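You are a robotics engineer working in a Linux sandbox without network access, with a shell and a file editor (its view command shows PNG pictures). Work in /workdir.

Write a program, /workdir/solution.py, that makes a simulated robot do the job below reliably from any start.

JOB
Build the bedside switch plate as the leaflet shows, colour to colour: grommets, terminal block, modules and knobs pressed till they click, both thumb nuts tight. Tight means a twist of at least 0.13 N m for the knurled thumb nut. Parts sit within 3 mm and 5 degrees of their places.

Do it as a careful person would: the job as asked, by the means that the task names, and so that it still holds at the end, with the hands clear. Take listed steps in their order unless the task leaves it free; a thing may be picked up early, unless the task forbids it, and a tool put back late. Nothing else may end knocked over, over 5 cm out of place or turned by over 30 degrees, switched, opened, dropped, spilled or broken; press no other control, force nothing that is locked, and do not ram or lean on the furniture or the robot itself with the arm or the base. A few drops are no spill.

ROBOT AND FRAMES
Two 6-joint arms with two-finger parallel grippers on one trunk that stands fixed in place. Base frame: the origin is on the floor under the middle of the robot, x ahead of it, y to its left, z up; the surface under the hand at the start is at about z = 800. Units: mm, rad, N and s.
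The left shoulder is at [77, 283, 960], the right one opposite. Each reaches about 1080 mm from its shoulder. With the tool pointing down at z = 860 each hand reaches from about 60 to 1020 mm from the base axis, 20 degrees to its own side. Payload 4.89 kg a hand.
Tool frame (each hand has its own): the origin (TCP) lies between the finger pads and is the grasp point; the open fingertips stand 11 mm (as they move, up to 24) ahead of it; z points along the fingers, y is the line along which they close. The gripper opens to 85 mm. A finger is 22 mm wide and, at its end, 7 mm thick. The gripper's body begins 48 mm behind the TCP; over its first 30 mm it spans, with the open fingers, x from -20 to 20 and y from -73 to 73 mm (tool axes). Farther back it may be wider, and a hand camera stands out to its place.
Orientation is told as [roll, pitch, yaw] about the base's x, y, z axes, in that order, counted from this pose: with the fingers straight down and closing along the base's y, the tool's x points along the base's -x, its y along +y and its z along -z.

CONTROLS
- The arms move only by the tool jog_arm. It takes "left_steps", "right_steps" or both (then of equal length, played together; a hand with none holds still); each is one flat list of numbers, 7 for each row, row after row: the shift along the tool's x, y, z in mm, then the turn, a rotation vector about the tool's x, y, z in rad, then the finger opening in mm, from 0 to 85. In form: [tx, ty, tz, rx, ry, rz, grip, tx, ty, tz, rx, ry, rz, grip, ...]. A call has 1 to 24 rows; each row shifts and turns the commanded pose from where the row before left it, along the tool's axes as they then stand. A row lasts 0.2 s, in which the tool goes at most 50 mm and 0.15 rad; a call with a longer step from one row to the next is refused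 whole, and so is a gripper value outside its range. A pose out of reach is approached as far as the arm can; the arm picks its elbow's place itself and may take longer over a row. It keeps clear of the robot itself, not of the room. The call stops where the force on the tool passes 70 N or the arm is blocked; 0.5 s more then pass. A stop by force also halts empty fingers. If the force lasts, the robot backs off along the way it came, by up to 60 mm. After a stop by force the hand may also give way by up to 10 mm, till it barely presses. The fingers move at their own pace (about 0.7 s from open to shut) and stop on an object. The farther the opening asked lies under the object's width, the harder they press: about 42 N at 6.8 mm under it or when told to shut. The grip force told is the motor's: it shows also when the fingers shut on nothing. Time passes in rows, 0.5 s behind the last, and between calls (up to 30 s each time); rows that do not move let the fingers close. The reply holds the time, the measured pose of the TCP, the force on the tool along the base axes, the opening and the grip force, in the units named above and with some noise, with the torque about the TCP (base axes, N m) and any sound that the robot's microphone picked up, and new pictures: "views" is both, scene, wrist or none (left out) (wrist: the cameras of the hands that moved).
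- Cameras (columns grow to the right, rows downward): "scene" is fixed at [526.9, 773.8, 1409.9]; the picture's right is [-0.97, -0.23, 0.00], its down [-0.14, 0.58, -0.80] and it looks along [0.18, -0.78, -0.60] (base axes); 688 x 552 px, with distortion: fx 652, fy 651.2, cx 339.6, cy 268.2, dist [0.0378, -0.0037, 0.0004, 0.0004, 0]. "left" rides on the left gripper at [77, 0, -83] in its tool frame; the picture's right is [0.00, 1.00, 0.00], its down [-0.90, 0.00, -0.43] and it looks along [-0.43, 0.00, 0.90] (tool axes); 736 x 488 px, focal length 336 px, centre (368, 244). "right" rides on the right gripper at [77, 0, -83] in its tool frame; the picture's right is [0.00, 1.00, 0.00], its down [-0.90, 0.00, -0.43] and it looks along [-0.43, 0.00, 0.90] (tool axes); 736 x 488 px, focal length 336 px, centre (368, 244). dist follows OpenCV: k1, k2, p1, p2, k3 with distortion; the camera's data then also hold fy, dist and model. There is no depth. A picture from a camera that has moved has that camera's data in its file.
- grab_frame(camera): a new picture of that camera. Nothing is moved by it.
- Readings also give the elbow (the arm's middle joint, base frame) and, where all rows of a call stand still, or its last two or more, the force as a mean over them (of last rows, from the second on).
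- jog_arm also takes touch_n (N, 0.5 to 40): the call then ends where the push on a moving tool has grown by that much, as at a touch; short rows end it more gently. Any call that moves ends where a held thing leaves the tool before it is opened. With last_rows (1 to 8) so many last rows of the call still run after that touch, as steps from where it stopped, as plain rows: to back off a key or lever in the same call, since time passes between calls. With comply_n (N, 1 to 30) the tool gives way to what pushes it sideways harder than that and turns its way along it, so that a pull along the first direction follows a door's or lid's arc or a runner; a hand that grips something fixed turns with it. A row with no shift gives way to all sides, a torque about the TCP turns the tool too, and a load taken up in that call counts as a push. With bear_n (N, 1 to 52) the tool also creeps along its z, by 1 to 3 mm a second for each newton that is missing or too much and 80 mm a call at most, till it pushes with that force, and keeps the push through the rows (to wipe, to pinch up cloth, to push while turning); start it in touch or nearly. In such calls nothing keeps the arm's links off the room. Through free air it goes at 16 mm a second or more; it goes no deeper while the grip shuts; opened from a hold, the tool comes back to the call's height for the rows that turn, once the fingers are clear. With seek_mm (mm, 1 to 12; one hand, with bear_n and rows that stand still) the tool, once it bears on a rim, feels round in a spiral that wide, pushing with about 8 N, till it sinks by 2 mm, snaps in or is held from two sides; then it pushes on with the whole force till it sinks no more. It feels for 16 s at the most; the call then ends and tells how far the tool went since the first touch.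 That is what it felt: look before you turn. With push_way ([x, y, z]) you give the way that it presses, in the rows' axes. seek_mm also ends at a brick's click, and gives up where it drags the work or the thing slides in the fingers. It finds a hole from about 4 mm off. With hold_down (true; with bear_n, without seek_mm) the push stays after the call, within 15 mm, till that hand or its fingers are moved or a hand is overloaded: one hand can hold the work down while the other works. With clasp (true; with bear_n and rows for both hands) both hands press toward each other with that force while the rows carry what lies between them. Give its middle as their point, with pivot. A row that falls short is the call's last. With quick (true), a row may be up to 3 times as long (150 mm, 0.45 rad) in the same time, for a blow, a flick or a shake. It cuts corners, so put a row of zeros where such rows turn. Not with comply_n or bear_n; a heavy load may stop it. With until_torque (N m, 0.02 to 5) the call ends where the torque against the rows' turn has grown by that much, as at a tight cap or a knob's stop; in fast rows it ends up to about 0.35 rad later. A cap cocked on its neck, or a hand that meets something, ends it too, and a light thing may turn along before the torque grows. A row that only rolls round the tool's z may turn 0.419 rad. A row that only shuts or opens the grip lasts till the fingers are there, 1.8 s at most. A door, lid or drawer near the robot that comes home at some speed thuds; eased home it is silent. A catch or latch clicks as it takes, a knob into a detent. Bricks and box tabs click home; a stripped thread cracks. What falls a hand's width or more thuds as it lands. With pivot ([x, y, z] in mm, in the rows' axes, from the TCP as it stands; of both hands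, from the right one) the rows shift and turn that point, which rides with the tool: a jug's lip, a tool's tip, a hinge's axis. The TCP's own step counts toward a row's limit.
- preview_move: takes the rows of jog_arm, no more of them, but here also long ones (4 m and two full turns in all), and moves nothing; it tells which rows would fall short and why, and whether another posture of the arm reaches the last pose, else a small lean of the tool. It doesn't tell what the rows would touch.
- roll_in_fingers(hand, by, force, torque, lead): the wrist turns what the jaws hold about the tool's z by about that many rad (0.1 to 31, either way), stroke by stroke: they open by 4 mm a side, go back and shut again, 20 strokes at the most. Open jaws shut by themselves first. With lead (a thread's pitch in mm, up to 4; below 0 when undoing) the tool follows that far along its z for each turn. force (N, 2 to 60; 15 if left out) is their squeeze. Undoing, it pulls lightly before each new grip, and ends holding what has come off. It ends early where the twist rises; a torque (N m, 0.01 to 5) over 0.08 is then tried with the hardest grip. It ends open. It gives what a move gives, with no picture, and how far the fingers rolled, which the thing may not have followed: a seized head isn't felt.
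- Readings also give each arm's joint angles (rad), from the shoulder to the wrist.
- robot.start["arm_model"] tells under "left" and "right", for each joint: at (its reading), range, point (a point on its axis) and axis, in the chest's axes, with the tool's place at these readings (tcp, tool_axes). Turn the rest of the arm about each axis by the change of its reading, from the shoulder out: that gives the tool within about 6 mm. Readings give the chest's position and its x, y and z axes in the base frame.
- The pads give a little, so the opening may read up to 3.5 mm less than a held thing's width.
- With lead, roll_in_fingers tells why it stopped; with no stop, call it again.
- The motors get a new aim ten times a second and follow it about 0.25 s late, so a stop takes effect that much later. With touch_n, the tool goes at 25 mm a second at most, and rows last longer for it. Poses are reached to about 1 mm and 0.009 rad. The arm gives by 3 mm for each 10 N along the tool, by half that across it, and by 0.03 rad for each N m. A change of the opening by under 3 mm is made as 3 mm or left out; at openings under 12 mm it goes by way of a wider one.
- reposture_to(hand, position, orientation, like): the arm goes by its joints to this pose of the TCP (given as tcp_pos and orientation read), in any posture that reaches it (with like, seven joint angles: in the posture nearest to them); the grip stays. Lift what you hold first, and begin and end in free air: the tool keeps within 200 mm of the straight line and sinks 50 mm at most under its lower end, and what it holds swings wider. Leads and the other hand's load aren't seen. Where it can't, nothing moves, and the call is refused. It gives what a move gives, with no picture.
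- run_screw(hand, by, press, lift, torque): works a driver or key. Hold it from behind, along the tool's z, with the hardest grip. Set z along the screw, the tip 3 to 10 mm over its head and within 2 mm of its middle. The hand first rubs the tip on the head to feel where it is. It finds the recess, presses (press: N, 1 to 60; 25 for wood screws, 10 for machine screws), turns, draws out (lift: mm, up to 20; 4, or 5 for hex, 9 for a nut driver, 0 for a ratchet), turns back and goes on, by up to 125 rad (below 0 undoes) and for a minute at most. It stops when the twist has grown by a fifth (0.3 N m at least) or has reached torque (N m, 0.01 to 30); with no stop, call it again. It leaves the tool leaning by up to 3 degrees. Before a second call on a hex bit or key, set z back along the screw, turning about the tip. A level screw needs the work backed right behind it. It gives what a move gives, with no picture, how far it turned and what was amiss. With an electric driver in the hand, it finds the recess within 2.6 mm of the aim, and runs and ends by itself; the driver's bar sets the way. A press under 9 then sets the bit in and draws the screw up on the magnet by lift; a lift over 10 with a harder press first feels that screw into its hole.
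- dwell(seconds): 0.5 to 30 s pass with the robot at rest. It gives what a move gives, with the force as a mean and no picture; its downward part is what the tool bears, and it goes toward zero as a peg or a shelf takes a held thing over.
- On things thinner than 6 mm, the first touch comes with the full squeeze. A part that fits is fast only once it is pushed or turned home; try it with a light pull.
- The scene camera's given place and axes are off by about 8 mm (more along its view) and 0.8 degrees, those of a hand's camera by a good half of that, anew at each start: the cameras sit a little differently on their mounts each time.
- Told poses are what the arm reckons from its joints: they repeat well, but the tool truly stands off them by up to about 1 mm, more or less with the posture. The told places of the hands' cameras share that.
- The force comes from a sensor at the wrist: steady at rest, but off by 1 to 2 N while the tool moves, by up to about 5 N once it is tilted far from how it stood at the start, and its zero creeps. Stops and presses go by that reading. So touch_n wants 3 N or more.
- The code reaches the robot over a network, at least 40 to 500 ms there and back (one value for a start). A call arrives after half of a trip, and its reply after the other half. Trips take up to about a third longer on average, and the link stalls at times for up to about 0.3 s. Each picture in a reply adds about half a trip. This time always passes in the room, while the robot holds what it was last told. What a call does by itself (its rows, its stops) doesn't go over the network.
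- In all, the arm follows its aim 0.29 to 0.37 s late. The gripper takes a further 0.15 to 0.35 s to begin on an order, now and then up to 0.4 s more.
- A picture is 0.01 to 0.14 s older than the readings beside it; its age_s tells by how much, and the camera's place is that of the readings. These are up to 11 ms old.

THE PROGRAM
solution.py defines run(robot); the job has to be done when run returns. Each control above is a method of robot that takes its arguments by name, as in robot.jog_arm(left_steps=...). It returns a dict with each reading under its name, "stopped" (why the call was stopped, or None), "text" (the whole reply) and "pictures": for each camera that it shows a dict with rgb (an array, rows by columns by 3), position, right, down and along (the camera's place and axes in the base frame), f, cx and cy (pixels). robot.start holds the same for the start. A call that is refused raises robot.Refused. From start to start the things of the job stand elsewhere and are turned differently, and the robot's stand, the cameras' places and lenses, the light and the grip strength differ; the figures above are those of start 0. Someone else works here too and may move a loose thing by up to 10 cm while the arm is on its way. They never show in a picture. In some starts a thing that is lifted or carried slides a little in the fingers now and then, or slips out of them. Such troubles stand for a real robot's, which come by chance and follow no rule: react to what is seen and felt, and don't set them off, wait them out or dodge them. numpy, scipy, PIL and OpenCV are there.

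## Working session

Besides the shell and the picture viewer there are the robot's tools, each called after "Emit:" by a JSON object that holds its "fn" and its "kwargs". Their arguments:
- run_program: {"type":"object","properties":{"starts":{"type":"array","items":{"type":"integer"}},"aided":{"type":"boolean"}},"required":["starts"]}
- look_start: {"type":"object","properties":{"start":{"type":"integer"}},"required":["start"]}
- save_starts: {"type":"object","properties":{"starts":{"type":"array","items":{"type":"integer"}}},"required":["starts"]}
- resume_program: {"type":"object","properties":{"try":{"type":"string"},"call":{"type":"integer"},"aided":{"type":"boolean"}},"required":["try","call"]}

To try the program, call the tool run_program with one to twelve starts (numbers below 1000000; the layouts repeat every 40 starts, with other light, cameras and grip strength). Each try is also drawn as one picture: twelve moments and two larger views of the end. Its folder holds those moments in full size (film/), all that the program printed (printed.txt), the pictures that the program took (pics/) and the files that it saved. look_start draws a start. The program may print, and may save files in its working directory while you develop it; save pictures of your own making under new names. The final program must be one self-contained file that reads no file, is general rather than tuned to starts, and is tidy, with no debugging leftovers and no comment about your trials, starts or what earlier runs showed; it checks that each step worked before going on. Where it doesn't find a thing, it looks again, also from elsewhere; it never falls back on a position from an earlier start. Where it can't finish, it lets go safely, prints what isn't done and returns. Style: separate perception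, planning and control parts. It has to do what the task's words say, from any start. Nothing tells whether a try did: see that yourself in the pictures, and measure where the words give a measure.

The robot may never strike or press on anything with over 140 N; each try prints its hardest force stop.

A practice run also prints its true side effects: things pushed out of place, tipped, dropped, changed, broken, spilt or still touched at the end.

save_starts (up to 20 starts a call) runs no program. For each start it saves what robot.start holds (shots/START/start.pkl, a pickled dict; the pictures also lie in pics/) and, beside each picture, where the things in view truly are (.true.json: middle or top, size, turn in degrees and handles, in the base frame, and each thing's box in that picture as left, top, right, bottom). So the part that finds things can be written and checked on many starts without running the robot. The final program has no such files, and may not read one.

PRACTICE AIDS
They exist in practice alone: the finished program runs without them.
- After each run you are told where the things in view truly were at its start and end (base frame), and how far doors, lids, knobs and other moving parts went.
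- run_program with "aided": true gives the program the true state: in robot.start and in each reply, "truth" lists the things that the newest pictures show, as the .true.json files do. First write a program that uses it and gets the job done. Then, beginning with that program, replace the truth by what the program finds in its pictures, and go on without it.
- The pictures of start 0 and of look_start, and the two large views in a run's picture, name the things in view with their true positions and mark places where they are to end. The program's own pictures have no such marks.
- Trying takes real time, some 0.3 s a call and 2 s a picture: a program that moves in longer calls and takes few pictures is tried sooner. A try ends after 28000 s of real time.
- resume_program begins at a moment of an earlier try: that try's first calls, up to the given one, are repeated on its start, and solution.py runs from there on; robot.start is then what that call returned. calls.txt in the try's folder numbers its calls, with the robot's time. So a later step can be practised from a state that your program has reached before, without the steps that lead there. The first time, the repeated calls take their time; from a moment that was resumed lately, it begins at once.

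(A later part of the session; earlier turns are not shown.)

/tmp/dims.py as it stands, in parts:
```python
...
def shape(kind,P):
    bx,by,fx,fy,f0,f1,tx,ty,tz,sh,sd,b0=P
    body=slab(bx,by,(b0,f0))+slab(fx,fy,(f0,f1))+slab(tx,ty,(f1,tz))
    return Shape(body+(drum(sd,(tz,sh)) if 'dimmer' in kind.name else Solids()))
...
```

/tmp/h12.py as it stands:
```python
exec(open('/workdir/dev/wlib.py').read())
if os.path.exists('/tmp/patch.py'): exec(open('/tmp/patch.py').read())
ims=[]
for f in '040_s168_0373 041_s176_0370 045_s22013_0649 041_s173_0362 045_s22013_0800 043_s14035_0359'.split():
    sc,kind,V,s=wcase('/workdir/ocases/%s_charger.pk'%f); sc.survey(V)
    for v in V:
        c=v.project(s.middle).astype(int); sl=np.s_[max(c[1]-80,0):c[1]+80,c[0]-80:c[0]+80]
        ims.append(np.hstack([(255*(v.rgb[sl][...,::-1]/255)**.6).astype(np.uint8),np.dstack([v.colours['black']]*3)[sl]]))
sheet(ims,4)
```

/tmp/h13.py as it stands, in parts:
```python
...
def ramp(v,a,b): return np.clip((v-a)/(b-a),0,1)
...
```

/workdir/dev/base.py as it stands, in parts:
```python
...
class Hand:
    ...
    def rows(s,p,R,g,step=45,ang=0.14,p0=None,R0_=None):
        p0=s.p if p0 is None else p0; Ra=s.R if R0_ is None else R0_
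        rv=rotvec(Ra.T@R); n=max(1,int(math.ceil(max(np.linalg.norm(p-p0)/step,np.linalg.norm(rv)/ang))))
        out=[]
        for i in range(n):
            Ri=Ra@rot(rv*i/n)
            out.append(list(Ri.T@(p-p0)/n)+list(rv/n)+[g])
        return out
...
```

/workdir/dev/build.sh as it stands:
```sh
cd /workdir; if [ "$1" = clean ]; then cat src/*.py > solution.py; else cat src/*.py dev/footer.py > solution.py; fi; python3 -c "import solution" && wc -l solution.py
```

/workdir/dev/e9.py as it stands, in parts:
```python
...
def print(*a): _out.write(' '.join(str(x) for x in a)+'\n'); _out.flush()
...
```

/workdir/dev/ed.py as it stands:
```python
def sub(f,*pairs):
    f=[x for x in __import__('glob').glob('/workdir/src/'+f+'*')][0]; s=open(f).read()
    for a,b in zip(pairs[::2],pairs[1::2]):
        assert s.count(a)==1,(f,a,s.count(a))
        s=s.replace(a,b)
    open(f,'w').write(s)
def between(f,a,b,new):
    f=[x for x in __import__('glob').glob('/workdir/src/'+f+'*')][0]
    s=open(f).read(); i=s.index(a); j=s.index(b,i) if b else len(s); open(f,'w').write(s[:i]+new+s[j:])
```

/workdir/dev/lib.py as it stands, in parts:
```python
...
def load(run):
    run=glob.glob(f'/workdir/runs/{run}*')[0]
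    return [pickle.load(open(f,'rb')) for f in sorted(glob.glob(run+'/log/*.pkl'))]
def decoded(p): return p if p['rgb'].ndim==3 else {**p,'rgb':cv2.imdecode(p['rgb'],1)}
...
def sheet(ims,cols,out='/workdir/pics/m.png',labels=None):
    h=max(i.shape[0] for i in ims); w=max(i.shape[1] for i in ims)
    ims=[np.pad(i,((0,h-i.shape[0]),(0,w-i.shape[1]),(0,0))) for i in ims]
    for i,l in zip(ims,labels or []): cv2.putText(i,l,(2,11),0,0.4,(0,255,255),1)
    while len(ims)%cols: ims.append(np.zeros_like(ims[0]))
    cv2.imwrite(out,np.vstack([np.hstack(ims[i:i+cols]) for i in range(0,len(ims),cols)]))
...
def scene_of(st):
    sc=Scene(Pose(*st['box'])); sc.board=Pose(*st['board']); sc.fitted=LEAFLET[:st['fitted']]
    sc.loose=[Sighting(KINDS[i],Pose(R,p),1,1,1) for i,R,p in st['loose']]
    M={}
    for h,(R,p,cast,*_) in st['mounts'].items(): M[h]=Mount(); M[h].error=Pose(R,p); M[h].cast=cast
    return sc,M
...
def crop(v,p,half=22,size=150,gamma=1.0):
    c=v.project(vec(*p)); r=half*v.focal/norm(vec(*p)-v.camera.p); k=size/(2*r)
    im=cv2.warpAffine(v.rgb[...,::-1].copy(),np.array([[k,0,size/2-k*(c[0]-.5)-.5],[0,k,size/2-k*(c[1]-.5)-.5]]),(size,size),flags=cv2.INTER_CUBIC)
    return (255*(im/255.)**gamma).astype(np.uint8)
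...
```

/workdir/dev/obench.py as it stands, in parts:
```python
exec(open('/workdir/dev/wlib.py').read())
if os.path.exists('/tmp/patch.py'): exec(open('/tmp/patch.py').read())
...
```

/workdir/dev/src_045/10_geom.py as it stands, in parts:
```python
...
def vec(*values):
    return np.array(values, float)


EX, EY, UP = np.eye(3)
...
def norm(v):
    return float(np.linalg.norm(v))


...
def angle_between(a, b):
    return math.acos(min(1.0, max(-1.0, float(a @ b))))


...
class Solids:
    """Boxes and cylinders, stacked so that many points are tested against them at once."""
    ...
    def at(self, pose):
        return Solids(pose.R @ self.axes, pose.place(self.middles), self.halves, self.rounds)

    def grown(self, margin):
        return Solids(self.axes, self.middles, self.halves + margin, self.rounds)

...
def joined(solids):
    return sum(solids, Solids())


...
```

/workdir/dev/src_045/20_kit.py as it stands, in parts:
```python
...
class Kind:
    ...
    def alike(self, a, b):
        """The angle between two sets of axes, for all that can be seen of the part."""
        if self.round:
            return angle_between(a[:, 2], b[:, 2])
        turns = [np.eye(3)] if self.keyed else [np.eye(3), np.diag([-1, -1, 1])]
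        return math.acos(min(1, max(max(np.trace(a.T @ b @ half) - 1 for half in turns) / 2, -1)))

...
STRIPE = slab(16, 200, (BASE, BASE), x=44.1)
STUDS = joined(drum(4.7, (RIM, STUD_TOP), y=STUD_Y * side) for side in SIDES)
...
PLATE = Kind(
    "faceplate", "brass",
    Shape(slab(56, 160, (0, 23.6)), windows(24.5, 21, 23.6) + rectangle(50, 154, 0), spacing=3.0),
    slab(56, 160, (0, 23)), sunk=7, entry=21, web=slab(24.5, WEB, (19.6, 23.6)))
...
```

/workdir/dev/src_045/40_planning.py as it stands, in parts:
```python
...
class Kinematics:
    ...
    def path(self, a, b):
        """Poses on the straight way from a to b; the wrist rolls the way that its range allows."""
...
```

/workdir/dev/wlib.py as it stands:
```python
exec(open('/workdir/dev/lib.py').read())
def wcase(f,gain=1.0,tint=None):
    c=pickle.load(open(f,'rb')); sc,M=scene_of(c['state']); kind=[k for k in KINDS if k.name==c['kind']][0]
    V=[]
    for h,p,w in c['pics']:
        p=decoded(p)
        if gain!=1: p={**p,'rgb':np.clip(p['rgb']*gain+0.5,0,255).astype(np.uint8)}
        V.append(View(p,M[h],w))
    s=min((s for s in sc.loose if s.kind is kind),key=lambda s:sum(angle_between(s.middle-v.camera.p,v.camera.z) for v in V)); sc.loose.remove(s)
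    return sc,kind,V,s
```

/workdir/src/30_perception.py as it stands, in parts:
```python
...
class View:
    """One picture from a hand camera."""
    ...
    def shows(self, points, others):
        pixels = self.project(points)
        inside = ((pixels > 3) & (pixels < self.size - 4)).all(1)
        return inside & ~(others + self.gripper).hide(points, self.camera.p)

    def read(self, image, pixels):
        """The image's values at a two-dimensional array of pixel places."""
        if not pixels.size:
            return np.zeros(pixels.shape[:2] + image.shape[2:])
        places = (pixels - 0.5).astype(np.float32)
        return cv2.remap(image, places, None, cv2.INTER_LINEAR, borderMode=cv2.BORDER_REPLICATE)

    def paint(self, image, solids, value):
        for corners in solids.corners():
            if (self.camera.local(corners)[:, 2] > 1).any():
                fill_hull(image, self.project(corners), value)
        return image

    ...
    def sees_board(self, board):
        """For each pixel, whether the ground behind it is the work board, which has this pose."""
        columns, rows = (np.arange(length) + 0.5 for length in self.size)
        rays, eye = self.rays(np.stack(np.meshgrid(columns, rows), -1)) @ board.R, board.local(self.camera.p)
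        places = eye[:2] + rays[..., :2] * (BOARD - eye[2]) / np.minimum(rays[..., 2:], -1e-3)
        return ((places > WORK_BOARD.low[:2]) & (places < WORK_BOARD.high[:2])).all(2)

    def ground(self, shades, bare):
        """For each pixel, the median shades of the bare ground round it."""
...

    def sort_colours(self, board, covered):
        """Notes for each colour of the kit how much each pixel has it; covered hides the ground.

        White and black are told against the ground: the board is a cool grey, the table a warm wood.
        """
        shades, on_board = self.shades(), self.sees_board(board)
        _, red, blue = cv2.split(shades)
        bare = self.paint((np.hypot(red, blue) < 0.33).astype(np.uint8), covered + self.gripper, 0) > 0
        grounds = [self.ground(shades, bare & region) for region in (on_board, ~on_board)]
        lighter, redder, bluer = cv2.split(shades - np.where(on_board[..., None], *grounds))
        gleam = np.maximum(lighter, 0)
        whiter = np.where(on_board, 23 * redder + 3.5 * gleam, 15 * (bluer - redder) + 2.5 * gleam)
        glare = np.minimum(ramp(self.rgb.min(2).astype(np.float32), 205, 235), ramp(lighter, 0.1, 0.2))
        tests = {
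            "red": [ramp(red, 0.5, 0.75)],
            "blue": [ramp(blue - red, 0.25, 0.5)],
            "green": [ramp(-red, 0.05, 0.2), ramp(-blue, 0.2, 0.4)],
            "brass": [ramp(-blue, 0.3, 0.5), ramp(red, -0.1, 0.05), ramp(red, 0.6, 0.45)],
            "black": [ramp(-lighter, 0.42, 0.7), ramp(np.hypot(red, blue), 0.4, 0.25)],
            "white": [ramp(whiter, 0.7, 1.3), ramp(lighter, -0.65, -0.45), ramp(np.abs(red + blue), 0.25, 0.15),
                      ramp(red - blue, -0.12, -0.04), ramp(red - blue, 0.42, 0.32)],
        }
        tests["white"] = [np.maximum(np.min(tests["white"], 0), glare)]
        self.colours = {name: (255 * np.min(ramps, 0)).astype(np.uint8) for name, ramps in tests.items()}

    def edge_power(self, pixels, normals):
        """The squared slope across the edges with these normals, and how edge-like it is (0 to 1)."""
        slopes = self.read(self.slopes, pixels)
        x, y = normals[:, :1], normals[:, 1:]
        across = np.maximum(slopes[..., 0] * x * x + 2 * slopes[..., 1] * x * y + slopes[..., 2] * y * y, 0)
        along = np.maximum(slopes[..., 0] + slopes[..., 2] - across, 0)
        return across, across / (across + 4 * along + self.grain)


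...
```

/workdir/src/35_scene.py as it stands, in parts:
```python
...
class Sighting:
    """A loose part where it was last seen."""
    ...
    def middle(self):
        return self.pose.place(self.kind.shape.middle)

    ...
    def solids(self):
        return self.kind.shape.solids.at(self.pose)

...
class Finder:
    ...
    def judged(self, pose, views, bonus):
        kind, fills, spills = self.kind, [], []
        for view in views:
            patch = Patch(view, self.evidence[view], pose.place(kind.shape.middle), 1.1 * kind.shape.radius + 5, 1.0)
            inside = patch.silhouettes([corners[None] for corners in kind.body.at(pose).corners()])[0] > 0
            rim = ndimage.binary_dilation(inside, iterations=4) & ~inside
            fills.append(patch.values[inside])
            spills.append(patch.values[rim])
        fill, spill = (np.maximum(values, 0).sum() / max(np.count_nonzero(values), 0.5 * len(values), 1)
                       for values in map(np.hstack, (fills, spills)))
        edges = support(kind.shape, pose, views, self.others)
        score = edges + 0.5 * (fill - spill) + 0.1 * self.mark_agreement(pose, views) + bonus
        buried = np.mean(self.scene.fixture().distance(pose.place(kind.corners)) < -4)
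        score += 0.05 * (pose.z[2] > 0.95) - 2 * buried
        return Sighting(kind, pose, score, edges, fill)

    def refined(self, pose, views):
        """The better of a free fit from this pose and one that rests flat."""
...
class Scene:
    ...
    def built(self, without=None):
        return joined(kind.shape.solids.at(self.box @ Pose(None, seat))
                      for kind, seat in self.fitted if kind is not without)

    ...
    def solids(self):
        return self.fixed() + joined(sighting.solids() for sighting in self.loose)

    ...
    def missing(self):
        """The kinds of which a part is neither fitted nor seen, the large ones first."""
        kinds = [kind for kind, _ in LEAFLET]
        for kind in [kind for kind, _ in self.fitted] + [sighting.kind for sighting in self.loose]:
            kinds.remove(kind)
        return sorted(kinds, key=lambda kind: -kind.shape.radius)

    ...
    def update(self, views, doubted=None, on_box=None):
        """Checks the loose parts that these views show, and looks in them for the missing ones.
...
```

```bash
cd /workdir && export OMP_NUM_THREADS=1 && python3 - <<'E'
exec(open('/workdir/dev/ed.py').read())
between('30','    def sort_colours(self, board, covered):','    def edge_power(','''    def sort_colours(self, board, covered):
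        """Notes for each colour of the kit how much each pixel has it; covered hides the ground.

        White and black are told against the ground: the board is a cool, greenish grey, the table a warm wood.
        """
        shades, on_board = self.shades(), self.sees_board(board)
        _, red, blue = cv2.split(shades)
        uncovered = self.paint(np.ones(red.shape, np.uint8), covered + self.gripper, 0) > 0
        bare = uncovered & (np.hypot(red, blue) < 0.33)
        grounds = [self.ground(shades, bare & region) for region in (on_board, ~on_board)]
        lighter, redder, bluer = cv2.split(shades - np.where(on_board[..., None], *grounds))
        gleam, pinker = np.maximum(lighter, 0), cv2.blur(redder + bluer, (5, 5))
        whiter = np.where(on_board, 23 * redder + 3.5 * gleam, 15 * (bluer - redder) + 2.5 * gleam)
        blacker = np.where(on_board & uncovered, 21 * np.minimum(pinker, 0.06) - 1.5 * lighter, -1.8 * lighter)
        glare = np.minimum(ramp(self.rgb.min(2).astype(np.float32), 205, 235), ramp(lighter, 0.1, 0.2))
        white = [ramp(whiter, 0.7, 1.3), ramp(lighter, -0.65, -0.45), ramp(np.abs(red + blue), 0.25, 0.15),
                 ramp(red - blue, -0.12, -0.04), ramp(red - blue, 0.42, 0.32)]
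        tests = {
            "red": [ramp(red, 0.5, 0.75)],
            "blue": [ramp(blue - red, 0.25, 0.5)],
            "green": [ramp(-red, 0.05, 0.2), ramp(-blue, 0.2, 0.4)],
            "brass": [ramp(-blue, 0.3, 0.5), ramp(red, -0.1, 0.05), ramp(red, 0.6, 0.45)],
            "black": [ramp(blacker, 0.75, 1.25), ramp(np.hypot(red, blue), 0.4, 0.25)],
            "white": [np.maximum(np.min(white, 0), glare)],
        }
        self.colours = {name: (255 * np.min(ramps, 0)).astype(np.uint8) for name, ramps in tests.items()}

''')
E
python3 /tmp/h12.py; python3 dev/obench.py charger 0 2 0 > /tmp/a.txt 2>&1 & python3 dev/obench.py charger 0 2 1 > /tmp/b.txt 2>&1; wait; cat /tmp/a.txt /tmp/b.txt
```

```text
034_s130_0411_charger [-4.  0. -0.] 0.01 sc 0.84 e 0.49 f 0.70 | guess ok sc 1.00 e 0.67 f 0.71
zz charger bad 1 ok 79 [[0.79, 0.89, 1.06], [0.7, 0.76, 0.89]]
zz charger bad 0 ok 79 [[0.87, 0.92, 1.08], [0.75, 0.77, 0.88]]
```

View /workdir/pics/m.png

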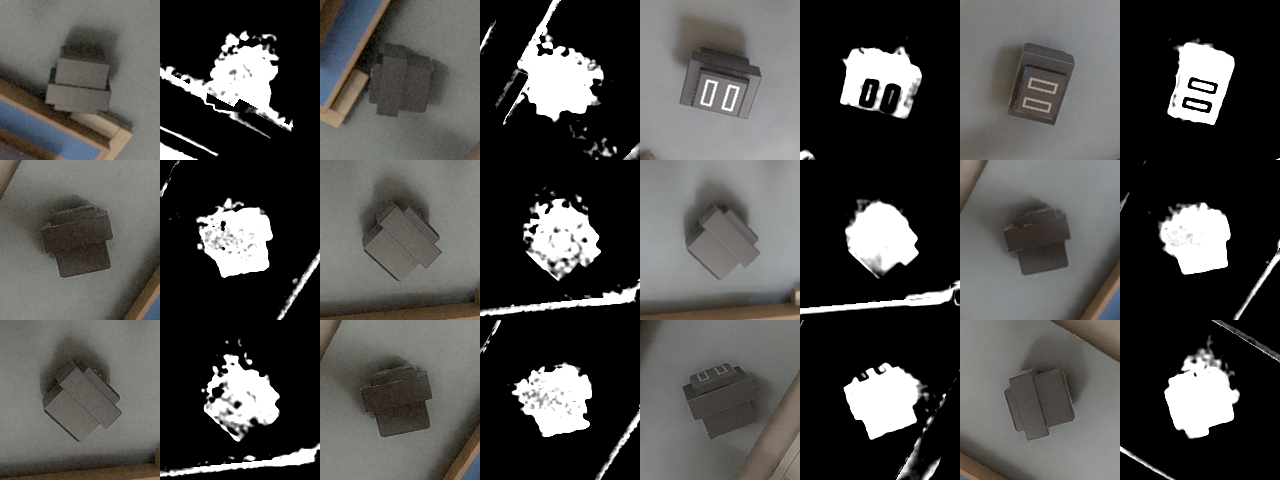

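```bash
cd /workdir && export OMP_NUM_THREADS=1 && cat > dev/sbench.py <<'E'
exec(open('/workdir/dev/lib.py').read())
import re
k,n=int(sys.argv[2]),int(sys.argv[3]); level=float(sys.argv[4]) if len(sys.argv)>4 else 0; tot=0
for d in sorted(glob.glob('/workdir/runs/%s*'%sys.argv[1]))[k::n]:
    txt=open(d+'/out.txt').read()
    if 'PREPARE' not in txt: continue
    R=[(int(a),int(b)) for a,b in re.findall(r'#(\d+)\s+SWEEP.*?#(\d+)\s+sweep =>',txt,re.S)[:2]]
    sc,M=scene_of(pickle.load(open(d+'/log/state%04d.pk'%R[1][1],'rb'))); V=[]
    for a,b in R:
        for i in range(a+1,b+1):
            name,kw,r=pickle.load(open(d+'/log/%04d.pkl'%i,'rb'))
            if name=='grab_frame':
                p=decoded(r['pictures'][kw['camera']])
                if level: p={**p,'rgb':np.clip(p['rgb']*level,0,255).astype(np.uint8)}
                V.append(View(p,M[kw['camera']],85))
    old=sc.loose; sc.loose=[]; t0=time.process_time(); sc.update(V); out=[]
    for s in sc.loose:
        o=min([o for o in old if o.kind is s.kind],key=lambda o:norm(o.middle-s.middle),default=None)
        if not o or norm(o.middle-s.middle)>4 or s.kind.alike(s.pose.R,o.pose.R)>.3:
            out.append('%s %s t%.0f sc %.2f (old %s)'%(s.kind.name,s.middle.round(),math.degrees(angle_between(s.pose.z,UP)),s.score,o and '%s t%.0f'%(o.middle.round(),math.degrees(angle_between(o.pose.z,UP)))))
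    low=min(sc.loose,key=lambda s:s.score); tot+=1
    if out or sc.missing() or low.score<.8: print(os.path.basename(d),'%.0fs'%(time.process_time()-t0),[m.name for m in sc.missing()],'low %s %.2f'%(low.kind.name,low.score),*out,flush=True)
print('of',tot)
E
python3 dev/sbench.py 04 0 2 > /tmp/a.txt 2>&1 & python3 dev/sbench.py 04 1 2 > /tmp/b.txt 2>&1; wait; cat /tmp/a.txt /tmp/b.txt
```

```text
Still running in the background as job /tmp/bash_jobs.1000/3c212fac53e1 (pid 16105).
```

```bash
cat /tmp/bash_jobs.1000/3c212fac53e1/stdout | cut -c1-260; cd /workdir
```

```text
040_start164 28s ['blue knob'] low blue dimmer 0.89
040_start175 29s [] low charger 0.69 charger [1012.  -68.  825.] t90 sc 0.69 (old [502. -33. 820.] t94)
040_start182 28s ['blue knob'] low charger 0.93
043_start13034 25s [] low blue dimmer 0.67 charger [892. -68. 825.] t90 sc 0.82 (old None)
045_start22013 29s [] low red dimmer 0.78
of 25
040_start168 26s [] low charger 0.66 charger [782. -28. 825.] t90 sc 0.66 (old [311.  93. 818.] t88)
041_start176 31s [] low charger 0.98 grommet [618. -49. 820.] t0 sc 1.13 (old [620. 104. 820.] t0)
043_start16039 26s [] low charger 0.70 charger [783. -10. 825.] t82 sc 0.70 (old None)
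043_start20015 23s [] low red knob 0.62
045_start23020 25s ['red knob'] low rocker switch 0.79 rocker switch [ 876. -333.  819.] t73 sc 0.79 (old None) charger [406.  70. 819.] t116 sc 1.21 (old [ 802. -124.  824.] t90)
of 25
```

```bash
cd /workdir && export OMP_NUM_THREADS=1 && grep -m3 -n 'missing' runs/040_start164/out.txt runs/040_start182/out.txt runs/045_start23020/out.txt | cut -c1-150; grep -m8 'grommet' runs/041_start176/out.txt | cut -c1-170; cat > /tmp/h14.py <<'E'
exec(open('/workdir/dev/lib.py').read())
import re
ims=[]
for run,p in (('045_start23020',(406,70,819)),('041_start176',(618,-49,820)),('041_start176',(620,104,820))):
    txt=open('/workdir/runs/'+run+'/out.txt').read()
    R=[(int(a),int(b)) for a,b in re.findall(r'#(\d+)\s+SWEEP.*?#(\d+)\s+sweep =>',txt,re.S)[:2]]
    sc,M=scene_of(pickle.load(open('/workdir/runs/'+run+'/log/state%04d.pk'%R[1][1],'rb'))); V=[]
    for a,b in R:
        for i in range(a+1,b+1):
            name,kw,r=pickle.load(open('/workdir/runs/'+run+'/log/%04d.pkl'%i,'rb'))
            if name=='grab_frame': v=View(decoded(r['pictures'][kw['camera']]),M[kw['camera']],85); v.i=i; V.append(v)
    W=[v for v in V if v.shows(vec(p),Solids())[0]]; print([v.i for v in W])
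    row=[crop(v,p,60,150) for v in W[:8]]; ims+=row+[np.zeros((150,150,3),np.uint8)]*(8-len(row))
sheet(ims,8)
E
python3 /tmp/h14.py
```

```text
runs/040_start164/out.txt:65: 128.9 #60        missing ['blue knob']
runs/040_start164/out.txt:78: 167.8 #67            missing ['blue knob']
runs/040_start164/out.txt:131: 209.0 #96            missing ['blue knob']
runs/040_start182/out.txt:66: 130.1 #61        missing ['blue knob']
runs/040_start182/out.txt:78: 170.3 #67            missing ['blue knob']
runs/040_start182/out.txt:127: 210.4 #92            missing ['blue knob']
runs/045_start23020/out.txt:65: 137.5 #61        missing ['rocker switch', 'red knob']
runs/045_start23020/out.txt:75: 174.8 #65            missing ['rocker switch', 'red knob']
runs/045_start23020/out.txt:125: 223.3 #90            missing ['red knob']
 137.3 #59        grommet        [620. 104. 820.] sc 1.07 e 0.61 f 0.86 tilt   0
 137.3 #59        grommet        [310.  28. 809.] sc 0.71 e 0.45 f 0.82 tilt  43
 137.3 #59  FIT_PART grommet [ 0. 40.  0.]
 137.3 #59    LOCATE grommet [ 0. 40.  0.] 0.66
 137.3 #59      plan => Carry(right grommet lean 0 w 19/35 -> [701.  29. 832.] lean 0 final grip [ 0.  -0.  31.5]) (0.2s)
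 137.3 #59      INSPECT grommet        [620. 104. 820.] sc 1.07 e 0.61 f 0.86 tilt   0
 177.2 #65            grommet        [621. 103. 819.] sc 1.18 e 0.69 f 0.89 tilt   0
 177.2 #65      inspect => grommet        [621. 103. 819.] sc 1.18 e 0.69 f 0.89 tilt   0 
[23]
[22, 24, 26, 49, 51, 53, 55, 57]
[22, 24, 26, 28, 30, 49, 51]
```

View /workdir/pics/m.png

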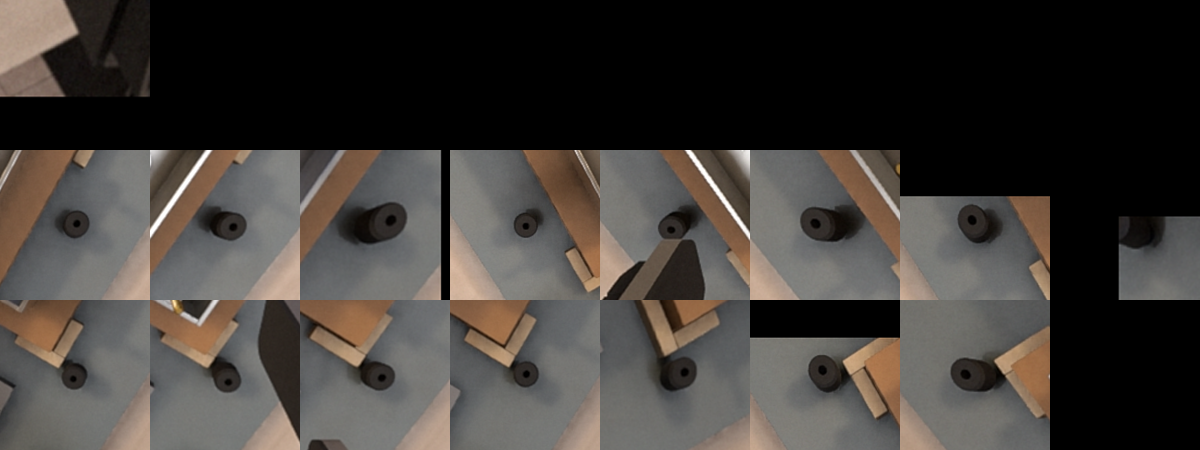

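```bash
cd /workdir && export OMP_NUM_THREADS=1 && python3 - <<'E'
exec(open('/workdir/dev/ed.py').read())
sub('35','''        return Sighting(kind, pose, score, edges, fill)

    def refined''','''        return Sighting(kind, pose, score * (1 if len(views) > 1 else 0.72), edges, fill)

    def refined''')
E
cat > /tmp/h15.py <<'E'
exec(open('/workdir/dev/wlib.py').read())
rng=np.random.default_rng(0); rows=[]; level=float(sys.argv[1])
fs=[f for f in sorted(glob.glob('/workdir/ocases/*.pk')) if 'charger' not in f and 'grommet' not in f][::2]
C=['red','blue','green','brass']
for n,f in enumerate(fs):
    sc,kind,V,s=wcase(f)
    if level: sc,kind,V,s=wcase(f,level/np.percentile(np.hstack([v.rgb[:290][v.sees_board(sc.board)[:290]][:,1] for v in V]),70))
    for v in V[:1]:
        if not v.shows(s.middle[None],Solids())[0]: continue
        z=np.zeros(v.rgb.shape[:2],np.uint8); g=v.paint(z.copy(),v.gripper,1)==0
        ins=(cv2.erode(v.paint(z.copy(),kind.body.at(s.pose),1),np.ones((3,3)))>0)&g
        out=(v.paint(z.copy(),(sc.built()+STUDS.at(sc.box)+STRIPE.at(sc.box)+s.solids()+joined(o.solids() for o in sc.loose)).grown(4),1)==0)&g
        sh=v.shades()
        for lab,m,k in ((C.index(kind.colour)+(kind is PLATE),ins,300),(-1,out,1500)):
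            x=sh[m]
            if len(x): x=x[rng.integers(len(x),size=k)]; rows.append(np.column_stack([x,np.full(len(x),lab)]))
X=np.vstack(rows); np.save('/tmp/ofeat%d.npy'%level,X)
im=np.zeros((650,650,3))
for lab,col in ((-1,(.6,.6,.6)),(0,(0,0,1)),(1,(1,.4,0)),(2,(0,1,0)),(3,(0,.8,1)),(4,(1,0,1))):
    m=X[:,3]==lab; h=np.histogram2d(X[m,2],X[m,1],bins=130,range=[(-1.6,1),(-1,1.6)])[0][::-1]
    im+=cv2.resize(np.log1p(h/h.sum()*(1e4 if lab>=0 else 1e5))/5,(650,650),interpolation=0)[...,None].clip(0,1)*col
im=(im.clip(0,1)*255).astype(np.uint8)
for t in np.arange(-1.5,1.6,.25):
    p=int((t+1)*250); q=int((1-t)*250); cv2.line(im,(p,0),(p,650),(60,60,60)); cv2.line(im,(0,q),(650,q),(60,60,60)); cv2.putText(im,'%.2f'%t,(p,645),0,.35,(255,255,255)); cv2.putText(im,'%.2f'%t,(0,q),0,.35,(255,255,255))
cv2.imwrite('/tmp/p%d.png'%level,im)
E
python3 /tmp/h15.py 0 & python3 /tmp/h15.py 185; wait; python3 -c "
import cv2,numpy as np
cv2.imwrite('/workdir/pics/m.png',np.hstack([cv2.imread('/tmp/p0.png'),cv2.imread('/tmp/p185.png')]))"
```

```text
(no output)
```

View /workdir/pics/m.png

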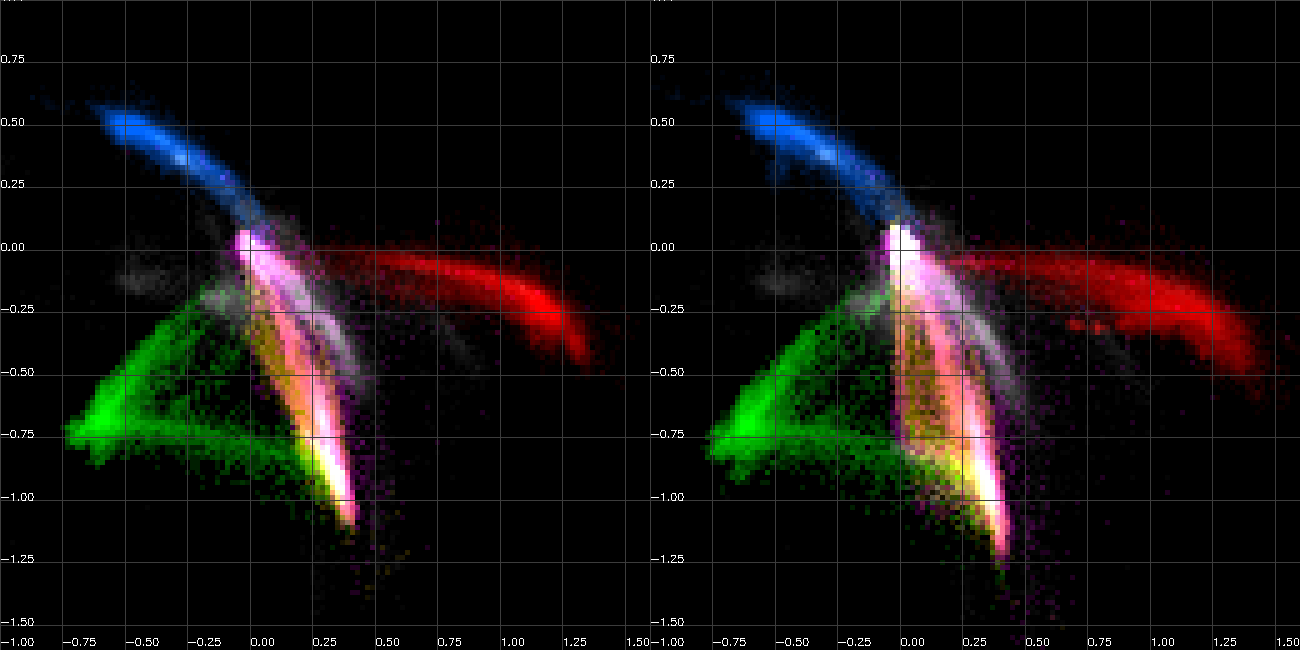

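```bash
cd /workdir && export OMP_NUM_THREADS=1 && python3 - <<'E'
exec(open('/workdir/dev/ed.py').read())
sub('30','"red": [ramp(red, 0.5, 0.75)],','"red": [ramp(red, 0.3, 0.5), ramp(red + blue, 0.2, 0.4)],')
E
(python3 dev/obench.py _red 0 2 0; python3 dev/obench.py gridframe 0 3 0;  python3 dev/sbench.py 045_start23020 0 1) > /tmp/a.txt 2>&1 & (python3 dev/obench.py _red 185 2 1;  python3 dev/obench.py gridframe 170 3 1) > /tmp/b.txt 2>&1; wait; cat /tmp/a.txt /tmp/b.txt
```

```text
zz red dimmer bad 0 ok 81 [[0.99, 1.0, 1.12], [0.87, 0.89, 0.93]]
zz red knob bad 0 ok 32 [[1.09, 1.2, 1.33], [0.88, 0.9, 0.93]]
zz grid frame bad 0 ok 66 [[1.02, 1.1, 1.34], [0.49, 0.7, 0.8]]
045_start23020 26s [] low rocker switch 0.79 rocker switch [ 876. -333.  819.] t73 sc 0.79 (old None) red knob [ 707. -300.  821.] t5 sc 0.97 (old None)
of 1
zz red dimmer bad 0 ok 79 [[0.96, 1.01, 1.09], [0.73, 0.78, 0.93]]
zz red knob bad 0 ok 33 [[1.18, 1.24, 1.31], [0.86, 0.88, 0.93]]
033_s76_0119_gridframe [44.  5. -0.] 0.27 sc 0.19 e 0.10 f 0.51 | guess ok sc 1.08 e 0.76 f 0.30
zz grid frame bad 1 ok 65 [[0.94, 1.12, 1.35], [0.49, 0.76, 0.8]]
```

```bash
cd /workdir && ls dev/hook.py dev/resume.txt 2>&1 | head; awk 'length>120' src/*.py; bash dev/build.sh
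```

```text
ls: cannot access 'dev/hook.py': No such file or directory
ls: cannot access 'dev/resume.txt': No such file or directory
2275 solution.py
```

Emit:
{"fn": "run_program", "kwargs": {"starts": [23020,25,174,77,15,196], "aided": true}}

```text
start 23020: the program ran to its end; ended at 1439 s after 613 calls; force stops 0; side effects: none; picture: runs/047_start23020/film.png
truly, at the start (base frame, mm): grey grid frame middle [780.0, 265.0, 816.0], turned -90.0 degrees; brass faceplate middle [875.0, 265.0, 824.0], turned -90.0 degrees; rubber cable grommet middle [710.0, 195.0, 820.0], turned -90.0 degrees; rubber cable grommet middle [709.0, 259.0, 820.0], turned 139.0 degrees; earth terminal block middle [710.0, 305.0, 819.0], turned -90.0 degrees; rocker switch module middle [876.0, -332.0, 818.0], turned -86.0 degrees; red dimmer module middle [897.0, 15.0, 824.0], turned 163.0 degrees; blue dimmer module middle [847.0, -171.0, 824.0], turned 83.0 degrees; charger module middle [802.0, -123.0, 824.0], turned 94.0 degrees; knurled thumb nut middle [941.0, -212.0, 819.0], turned -61.0 degrees; red dimmer knob middle [707.0, -298.0, 820.0], turned 175.0 degrees; knurled thumb nut middle [748.0, -171.0, 819.0], turned 95.0 degrees; blue dimmer knob middle [774.0, -296.0, 820.0], turned 142.0 degrees
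truly, at the end (base frame, mm): brass faceplate middle [800.0, 39.0, 870.0], turned -90.0 degrees; rocker switch module middle [801.0, 82.0, 867.0], turned -90.0 degrees; red dimmer module middle [801.0, 54.0, 873.0], turned 90.0 degrees; blue dimmer module middle [801.0, 26.0, 873.0], turned 90.0 degrees; charger module middle [800.0, -2.0, 867.0], turned 89.0 degrees; knurled thumb nut middle [800.0, -29.0, 889.0], turned -155.0 degrees; red dimmer knob middle [801.0, 54.0, 892.0], turned 102.0 degrees; knurled thumb nut middle [800.0, 107.0, 889.0], turned -5.0 degrees; blue dimmer knob middle [801.0, 26.0, 892.0], turned 63.0 degrees
truly, parts that move: drill driver chuck turns from 0 (shut) to 360 (open) degrees: -0 at the start, -0 to -0 on the way, -0 at the end; drill driver battery release button slides from 0 (shut) to 4 (open) mm: -0 at the start, -0 to -0 on the way, -0 at the end; arbor press ram slides from 0 (shut) to 40 (open) mm: -0 at the start, -0 to -0 on the way, -0 at the end; fluted dowel slides from 0 (shut) to 25 (open) mm: 0 at the start, 0 to 0 on the way, 0 at the end; glue gun switch turns from -8 (shut) to 8 (open) degrees: -8 at the start, -8 to -8 on the way, -8 at the end; glue gun trigger slides from 0 (shut) to 12 (open) mm: -0 at the start, -0 to -0 on the way, -0 at the end
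The switch plate is built.
t 1438 calls 614 0:the part is no longer where it was

start 25: the program ran to its end; ended at 1646 s after 627 calls; force stops 0; side effects: none; picture: runs/047_start25/film.png
truly, at the start (base frame, mm): grey grid frame middle [780.0, 215.0, 816.0], turned -90.0 degrees; brass faceplate middle [910.0, 166.0, 824.0], turned -80.0 degrees; rubber cable grommet middle [734.0, 123.0, 820.0], turned -8.0 degrees; rubber cable grommet middle [710.0, 195.0, 820.0], turned -90.0 degrees; earth terminal block middle [710.0, 255.0, 819.0], turned -90.0 degrees; rocker switch module middle [932.0, -337.0, 824.0], turned 25.0 degrees; red dimmer module middle [898.0, -31.0, 824.0], turned -116.0 degrees; blue dimmer module middle [898.0, -259.0, 824.0], turned -168.0 degrees; charger module middle [917.0, -129.0, 824.0], turned 106.0 degrees; knurled thumb nut middle [705.0, -102.0, 819.0], turned -134.0 degrees; red dimmer knob middle [627.0, -265.0, 808.0], turned -96.0 degrees; knurled thumb nut middle [739.0, -255.0, 819.0], turned 138.0 degrees; blue dimmer knob middle [680.0, -287.0, 820.0], turned -73.0 degrees; arbor press ram middle [1025.0, -330.0, 990.0], slid to -0.0 (shut 0.0, open 40.0); mounted steel back box middle [800.0, -10.0, 851.0], turned -90.0 degrees; fluted dowel middle [1025.0, -330.0, 882.0], slid to 0.0 (shut 0.0, open 25.0)
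truly, at the end (base frame, mm): brass faceplate middle [800.0, -11.0, 870.0], turned -90.0 degrees; rocker switch module middle [799.0, 31.0, 867.0], turned 90.0 degrees; red dimmer module middle [799.0, 3.0, 873.0], turned -90.0 degrees; blue dimmer module middle [799.0, -25.0, 873.0], turned 90.0 degrees; charger module middle [799.0, -53.0, 867.0], turned 90.0 degrees; knurled thumb nut middle [800.0, 57.0, 889.0], turned 143.0 degrees
truly, parts that move: arbor press ram slides from 0 (shut) to 40 (open) mm: -0 at the start, -0 to -0 on the way, -0 at the end; fluted dowel slides from 0 (shut) to 25 (open) mm: 0 at the start, 0 to 0 on the way, 0 at the end; laser level switch turns from -8 (shut) to 8 (open) degrees: -8 at the start, -8 to -8 on the way, -8 at the end; drill driver chuck turns from 0 (shut) to 360 (open) degrees: -0 at the start, -0 to -0 on the way, -0 at the end; drill driver battery release button slides from 0 (shut) to 4 (open) mm: -0 at the start, -0 to -0 on the way, -0 at the end; glue gun trigger slides from 0 (shut) to 12 (open) mm: -0 at the start, -0 to -0 on the way, -0 at the end
The switch plate is built.
t 1646 calls 628 6:the part is no longer where it was

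start 174: the program ran to its end; ended at 1525 s after 674 calls; force stops 0; side effects: none; picture: runs/047_start174/film.png
truly, at the start (base frame, mm): grey grid frame middle [780.0, 265.0, 816.0], turned -90.0 degrees; brass faceplate middle [875.0, 265.0, 824.0], turned -90.0 degrees; rubber cable grommet middle [708.0, 210.0, 820.0], turned 127.0 degrees; rubber cable grommet middle [717.0, 52.0, 820.0], turned 149.0 degrees; earth terminal block middle [709.0, 253.0, 819.0], turned 91.0 degrees; rocker switch module middle [818.0, -316.0, 824.0], turned -172.0 degrees; red dimmer module middle [922.0, -66.0, 824.0], turned 99.0 degrees; blue dimmer module middle [851.0, -198.0, 824.0], turned -126.0 degrees; charger module middle [849.0, -108.0, 824.0], turned -102.0 degrees; knurled thumb nut middle [758.0, -97.0, 819.0], turned 140.0 degrees; red dimmer knob middle [771.0, -303.0, 820.0], turned 41.0 degrees; knurled thumb nut middle [647.0, -136.0, 807.0], turned -59.0 degrees; blue dimmer knob middle [632.0, -236.0, 808.0], turned -98.0 degrees; glue gun switch middle [800.0, -570.0, 949.0], turned to -8.0 degrees (shut -8.0, open 8.0); glue gun trigger middle [791.0, -555.0, 885.0], slid to -0.0 (shut 0.0, open 12.0); glue gun middle [786.0, -546.0, 873.0], turned -150.0 degrees
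truly, at the end (base frame, mm): brass faceplate middle [800.0, 38.0, 870.0], turned -90.0 degrees; rocker switch module middle [799.0, 81.0, 867.0], turned 91.0 degrees; red dimmer module middle [799.0, 53.0, 873.0], turned 90.0 degrees; blue dimmer module middle [799.0, 25.0, 873.0], turned -89.0 degrees; charger module middle [799.0, -3.0, 867.0], turned -90.0 degrees; knurled thumb nut middle [799.0, 107.0, 889.0], turned 116.0 degrees; red dimmer knob middle [799.0, 53.0, 892.0], turned -44.0 degrees; knurled thumb nut middle [800.0, -29.0, 889.0], turned 70.0 degrees; blue dimmer knob middle [799.0, 25.0, 892.0], turned -91.0 degrees
truly, parts that move: glue gun switch turns from -8 (shut) to 8 (open) degrees: -8 at the start, -8 to -8 on the way, -8 at the end; glue gun trigger slides from 0 (shut) to 12 (open) mm: -0 at the start, -0 to -0 on the way, -0 at the end; drill driver chuck turns from 0 (shut) to 360 (open) degrees: -0 at the start, -0 to -0 on the way, -0 at the end; drill driver battery release button slides from 0 (shut) to 4 (open) mm: -0 at the start, -0 to -0 on the way, -0 at the end; arbor press ram slides from 0 (shut) to 40 (open) mm: -0 at the start, -0 to -0 on the way, -0 at the end; fluted dowel slides from 0 (shut) to 25 (open) mm: 0 at the start, 0 to 0 on the way, 0 at the end; laser level switch turns from -8 (shut) to 8 (open) degrees: -8 at the start, -8 to -8 on the way, -8 at the end
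The switch plate is built.
t 1525 calls 675 1:the part is no longer where it was

start 77: the program ran to its end; ended at 1414 s after 555 calls; force stops 0; side effects: none; picture: runs/047_start77/film.png
truly, at the start (base frame, mm): grey grid frame middle [780.0, 315.0, 816.0], turned -90.0 degrees; brass faceplate middle [858.0, 344.0, 824.0], turned -97.0 degrees; rubber cable grommet middle [710.0, 245.0, 820.0], turned -90.0 degrees; rubber cable grommet middle [726.0, 300.0, 820.0], turned 124.0 degrees; earth terminal block middle [706.0, 182.0, 819.0], turned 74.0 degrees; rocker switch module middle [931.0, -214.0, 824.0], turned -69.0 degrees; red dimmer module middle [790.0, -75.0, 834.0], turned -90.0 degrees; blue dimmer module middle [913.0, -135.0, 824.0], turned 92.0 degrees; charger module middle [888.0, -42.0, 824.0], turned 41.0 degrees; knurled thumb nut middle [650.0, -48.0, 809.0], turned 92.0 degrees; red dimmer knob middle [750.0, -250.0, 820.0], turned -159.0 degrees; knurled thumb nut middle [711.0, -161.0, 819.0], turned 159.0 degrees; blue dimmer knob middle [795.0, -154.0, 820.0], turned 129.0 degrees; glue gun switch middle [800.0, -520.0, 949.0], turned to -8.0 degrees (shut -8.0, open 8.0); glue gun trigger middle [791.0, -505.0, 885.0], slid to -0.0 (shut 0.0, open 12.0); drill driver chuck middle [887.0, 510.0, 1007.0], turned to -0.0 degrees (shut 0.0, open 360.0)
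truly, at the end (base frame, mm): brass faceplate middle [801.0, 91.0, 870.0], turned -90.0 degrees; rocker switch module middle [801.0, 133.0, 867.0], turned -90.0 degrees; red dimmer module middle [801.0, 105.0, 873.0], turned -89.0 degrees; blue dimmer module middle [801.0, 77.0, 873.0], turned 90.0 degrees; charger module middle [801.0, 49.0, 867.0], turned 91.0 degrees; knurled thumb nut middle [801.0, 159.0, 889.0], turned 154.0 degrees; red dimmer knob middle [801.0, 105.0, 892.0], turned -78.0 degrees; knurled thumb nut middle [801.0, 23.0, 889.0], turned 30.0 degrees; blue dimmer knob middle [801.0, 77.0, 892.0], turned -161.0 degrees
truly, parts that move: glue gun switch turns from -8 (shut) to 8 (open) degrees: -8 at the start, -8 to -8 on the way, -8 at the end; glue gun trigger slides from 0 (shut) to 12 (open) mm: -0 at the start, -0 to -0 on the way, -0 at the end; drill driver chuck turns from 0 (shut) to 360 (open) degrees: -0 at the start, -0 to -0 on the way, -0 at the end; drill driver battery release button slides from 0 (shut) to 4 (open) mm: -0 at the start, -0 to -0 on the way, -0 at the end; arbor press ram slides from 0 (shut) to 40 (open) mm: -0 at the start, -0 to -0 on the way, -0 at the end; fluted dowel slides from 0 (shut) to 25 (open) mm: 0 at the start, 0 to 0 on the way, 0 at the end; arbor press lever turns from 0 (shut) to 100 (open) degrees: -0 at the start, -0 to -0 on the way, -0 at the end
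The switch plate is built.
t 1414 calls 556

start 15: the program ran to its end; ended at 1642 s after 677 calls; force stops 0; side effects: none; picture: runs/047_start15/film.png
truly, at the start (base frame, mm): grey grid frame middle [880.0, 315.0, 816.0], turned -90.0 degrees; brass faceplate middle [1013.0, 120.0, 824.0], turned 96.0 degrees; rubber cable grommet middle [810.0, 245.0, 820.0], turned -90.0 degrees; rubber cable grommet middle [810.0, 295.0, 820.0], turned -90.0 degrees; earth terminal block middle [810.0, 355.0, 819.0], turned -90.0 degrees; rocker switch module middle [1021.0, -242.0, 824.0], turned 120.0 degrees; red dimmer module middle [865.0, -44.0, 824.0], turned -71.0 degrees; blue dimmer module middle [955.0, -258.0, 824.0], turned 128.0 degrees; charger module middle [1013.0, -67.0, 824.0], turned 19.0 degrees; knurled thumb nut middle [802.0, 6.0, 819.0], turned 3.0 degrees; red dimmer knob middle [728.0, -99.0, 808.0], turned 1.0 degrees; knurled thumb nut middle [755.0, -175.0, 807.0], turned 58.0 degrees; blue dimmer knob middle [864.0, -285.0, 811.0], turned -156.0 degrees
truly, at the end (base frame, mm): brass faceplate middle [900.0, 90.0, 870.0], turned -91.0 degrees; rocker switch module middle [901.0, 132.0, 867.0], turned 89.0 degrees; red dimmer module middle [901.0, 104.0, 873.0], turned 89.0 degrees; blue dimmer module middle [900.0, 76.0, 873.0], turned 88.0 degrees; charger module middle [900.0, 48.0, 867.0], turned -91.0 degrees; knurled thumb nut middle [901.0, 158.0, 889.0], turned -92.0 degrees; red dimmer knob middle [901.0, 104.0, 892.0], turned -63.0 degrees; knurled thumb nut middle [900.0, 22.0, 889.0], turned -140.0 degrees; blue dimmer knob middle [900.0, 76.0, 892.0], turned -123.0 degrees
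truly, parts that move: drill driver chuck turns from 0 (shut) to 360 (open) degrees: -0 at the start, -0 to -0 on the way, -0 at the end; drill driver battery release button slides from 0 (shut) to 4 (open) mm: -0 at the start, -0 to -0 on the way, -0 at the end; drill driver trigger slides from 0 (shut) to 8 (open) mm: -0 at the start, -0 to -0 on the way, -0 at the end; arbor press ram slides from 0 (shut) to 40 (open) mm: -0 at the start, -0 to -0 on the way, -0 at the end; fluted dowel slides from 0 (shut) to 25 (open) mm: 0 at the start, 0 to 0 on the way, 0 at the end; glue gun trigger slides from 0 (shut) to 12 (open) mm: -0 at the start, -0 to -0 on the way, -0 at the end
The switch plate is built.
t 1642 calls 678

start 196: the program ran to its end; ended at 1528 s after 633 calls; force stops 0; side effects: none; picture: runs/047_start196/film.png
truly, at the start (base frame, mm): grey grid frame middle [580.0, 365.0, 816.0], turned -90.0 degrees; brass faceplate middle [675.0, 365.0, 824.0], turned -90.0 degrees; rubber cable grommet middle [508.0, 239.0, 820.0], turned -142.0 degrees; rubber cable grommet middle [514.0, 196.0, 820.0], turned -123.0 degrees; earth terminal block middle [510.0, 405.0, 819.0], turned -90.0 degrees; rocker switch module middle [683.0, -191.0, 824.0], turned -168.0 degrees; red dimmer module middle [718.0, 128.0, 824.0], turned -23.0 degrees; blue dimmer module middle [476.0, 27.0, 824.0], turned -116.0 degrees; charger module middle [718.0, 15.0, 824.0], turned 146.0 degrees; knurled thumb nut middle [749.0, -202.0, 819.0], turned -115.0 degrees; red dimmer knob middle [582.0, -41.0, 820.0], turned 48.0 degrees; knurled thumb nut middle [454.0, -126.0, 807.0], turned -91.0 degrees; blue dimmer knob middle [591.0, -218.0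, 820.0], turned 13.0 degrees; drill driver chuck middle [687.0, 560.0, 1007.0], turned to -0.0 degrees (shut 0.0, open 360.0); arbor press ram middle [825.0, -180.0, 990.0], slid to -0.0 (shut 0.0, open 40.0); mounted steel back box middle [600.0, 140.0, 851.0], turned -90.0 degrees
truly, at the end (base frame, mm): brass faceplate middle [601.0, 139.0, 870.0], turned -90.0 degrees; rocker switch module middle [602.0, 182.0, 867.0], turned -90.0 degrees; red dimmer module middle [602.0, 154.0, 873.0], turned -90.0 degrees; blue dimmer module middle [602.0, 126.0, 873.0], turned -90.0 degrees; charger module middle [602.0, 98.0, 867.0], turned -90.0 degrees; knurled thumb nut middle [601.0, 72.0, 889.0], turned -178.0 degrees; red dimmer knob middle [602.0, 154.0, 892.0], turned 0.0 degrees; knurled thumb nut middle [601.0, 208.0, 889.0], turned 118.0 degrees; blue dimmer knob middle [602.0, 126.0, 892.0], turned -38.0 degrees; glue gun switch middle [600.0, -470.0, 949.0], turned to -8.0 degrees (shut -8.0, open 8.0); glue gun trigger middle [591.0, -455.0, 885.0], slid to -0.0 (shut 0.0, open 12.0); glue gun middle [586.0, -446.0, 873.0], turned -150.0 degrees; drill driver chuck middle [687.0, 560.0, 1007.0], turned to -0.0 degrees (shut 0.0, open 360.0); glue stick middle [646.0, -549.0, 925.0], turned -150.0 degrees; glue gun plug middle [700.0, -643.0, 940.0], turned 180.0 degrees; glue gun cord middle [649.0, -586.0, 813.0]
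truly, parts that move: drill driver chuck turns from 0 (shut) to 360 (open) degrees: -0 at the start, -0 to -0 on the way, -0 at the end; arbor press ram slides from 0 (shut) to 40 (open) mm: -0 at the start, -0 to -0 on the way, -0 at the end; glue gun switch turns from -8 (shut) to 8 (open) degrees: -8 at the start, -8 to -8 on the way, -8 at the end; drill driver trigger slides from 0 (shut) to 8 (open) mm: -0 at the start, -0 to -0 on the way, -0 at the end; fluted dowel slides from 0 (shut) to 25 (open) mm: 0 at the start, 0 to 0 on the way, 0 at the end; glue gun trigger slides from 0 (shut) to 12 (open) mm: -0 at the start, -0 to -0 on the way, -0 at the end; drill driver battery release button slides from 0 (shut) to 4 (open) mm: -0 at the start, -0 to -0 on the way, -0 at the end; laser level switch turns from -8 (shut) to 8 (open) degrees: -8 at the start, -8 to -8 on the way, -8 at the end
The switch plate is built.
t 1527 calls 634 1:the part is no longer where it was; 10:a finger came down on something
```

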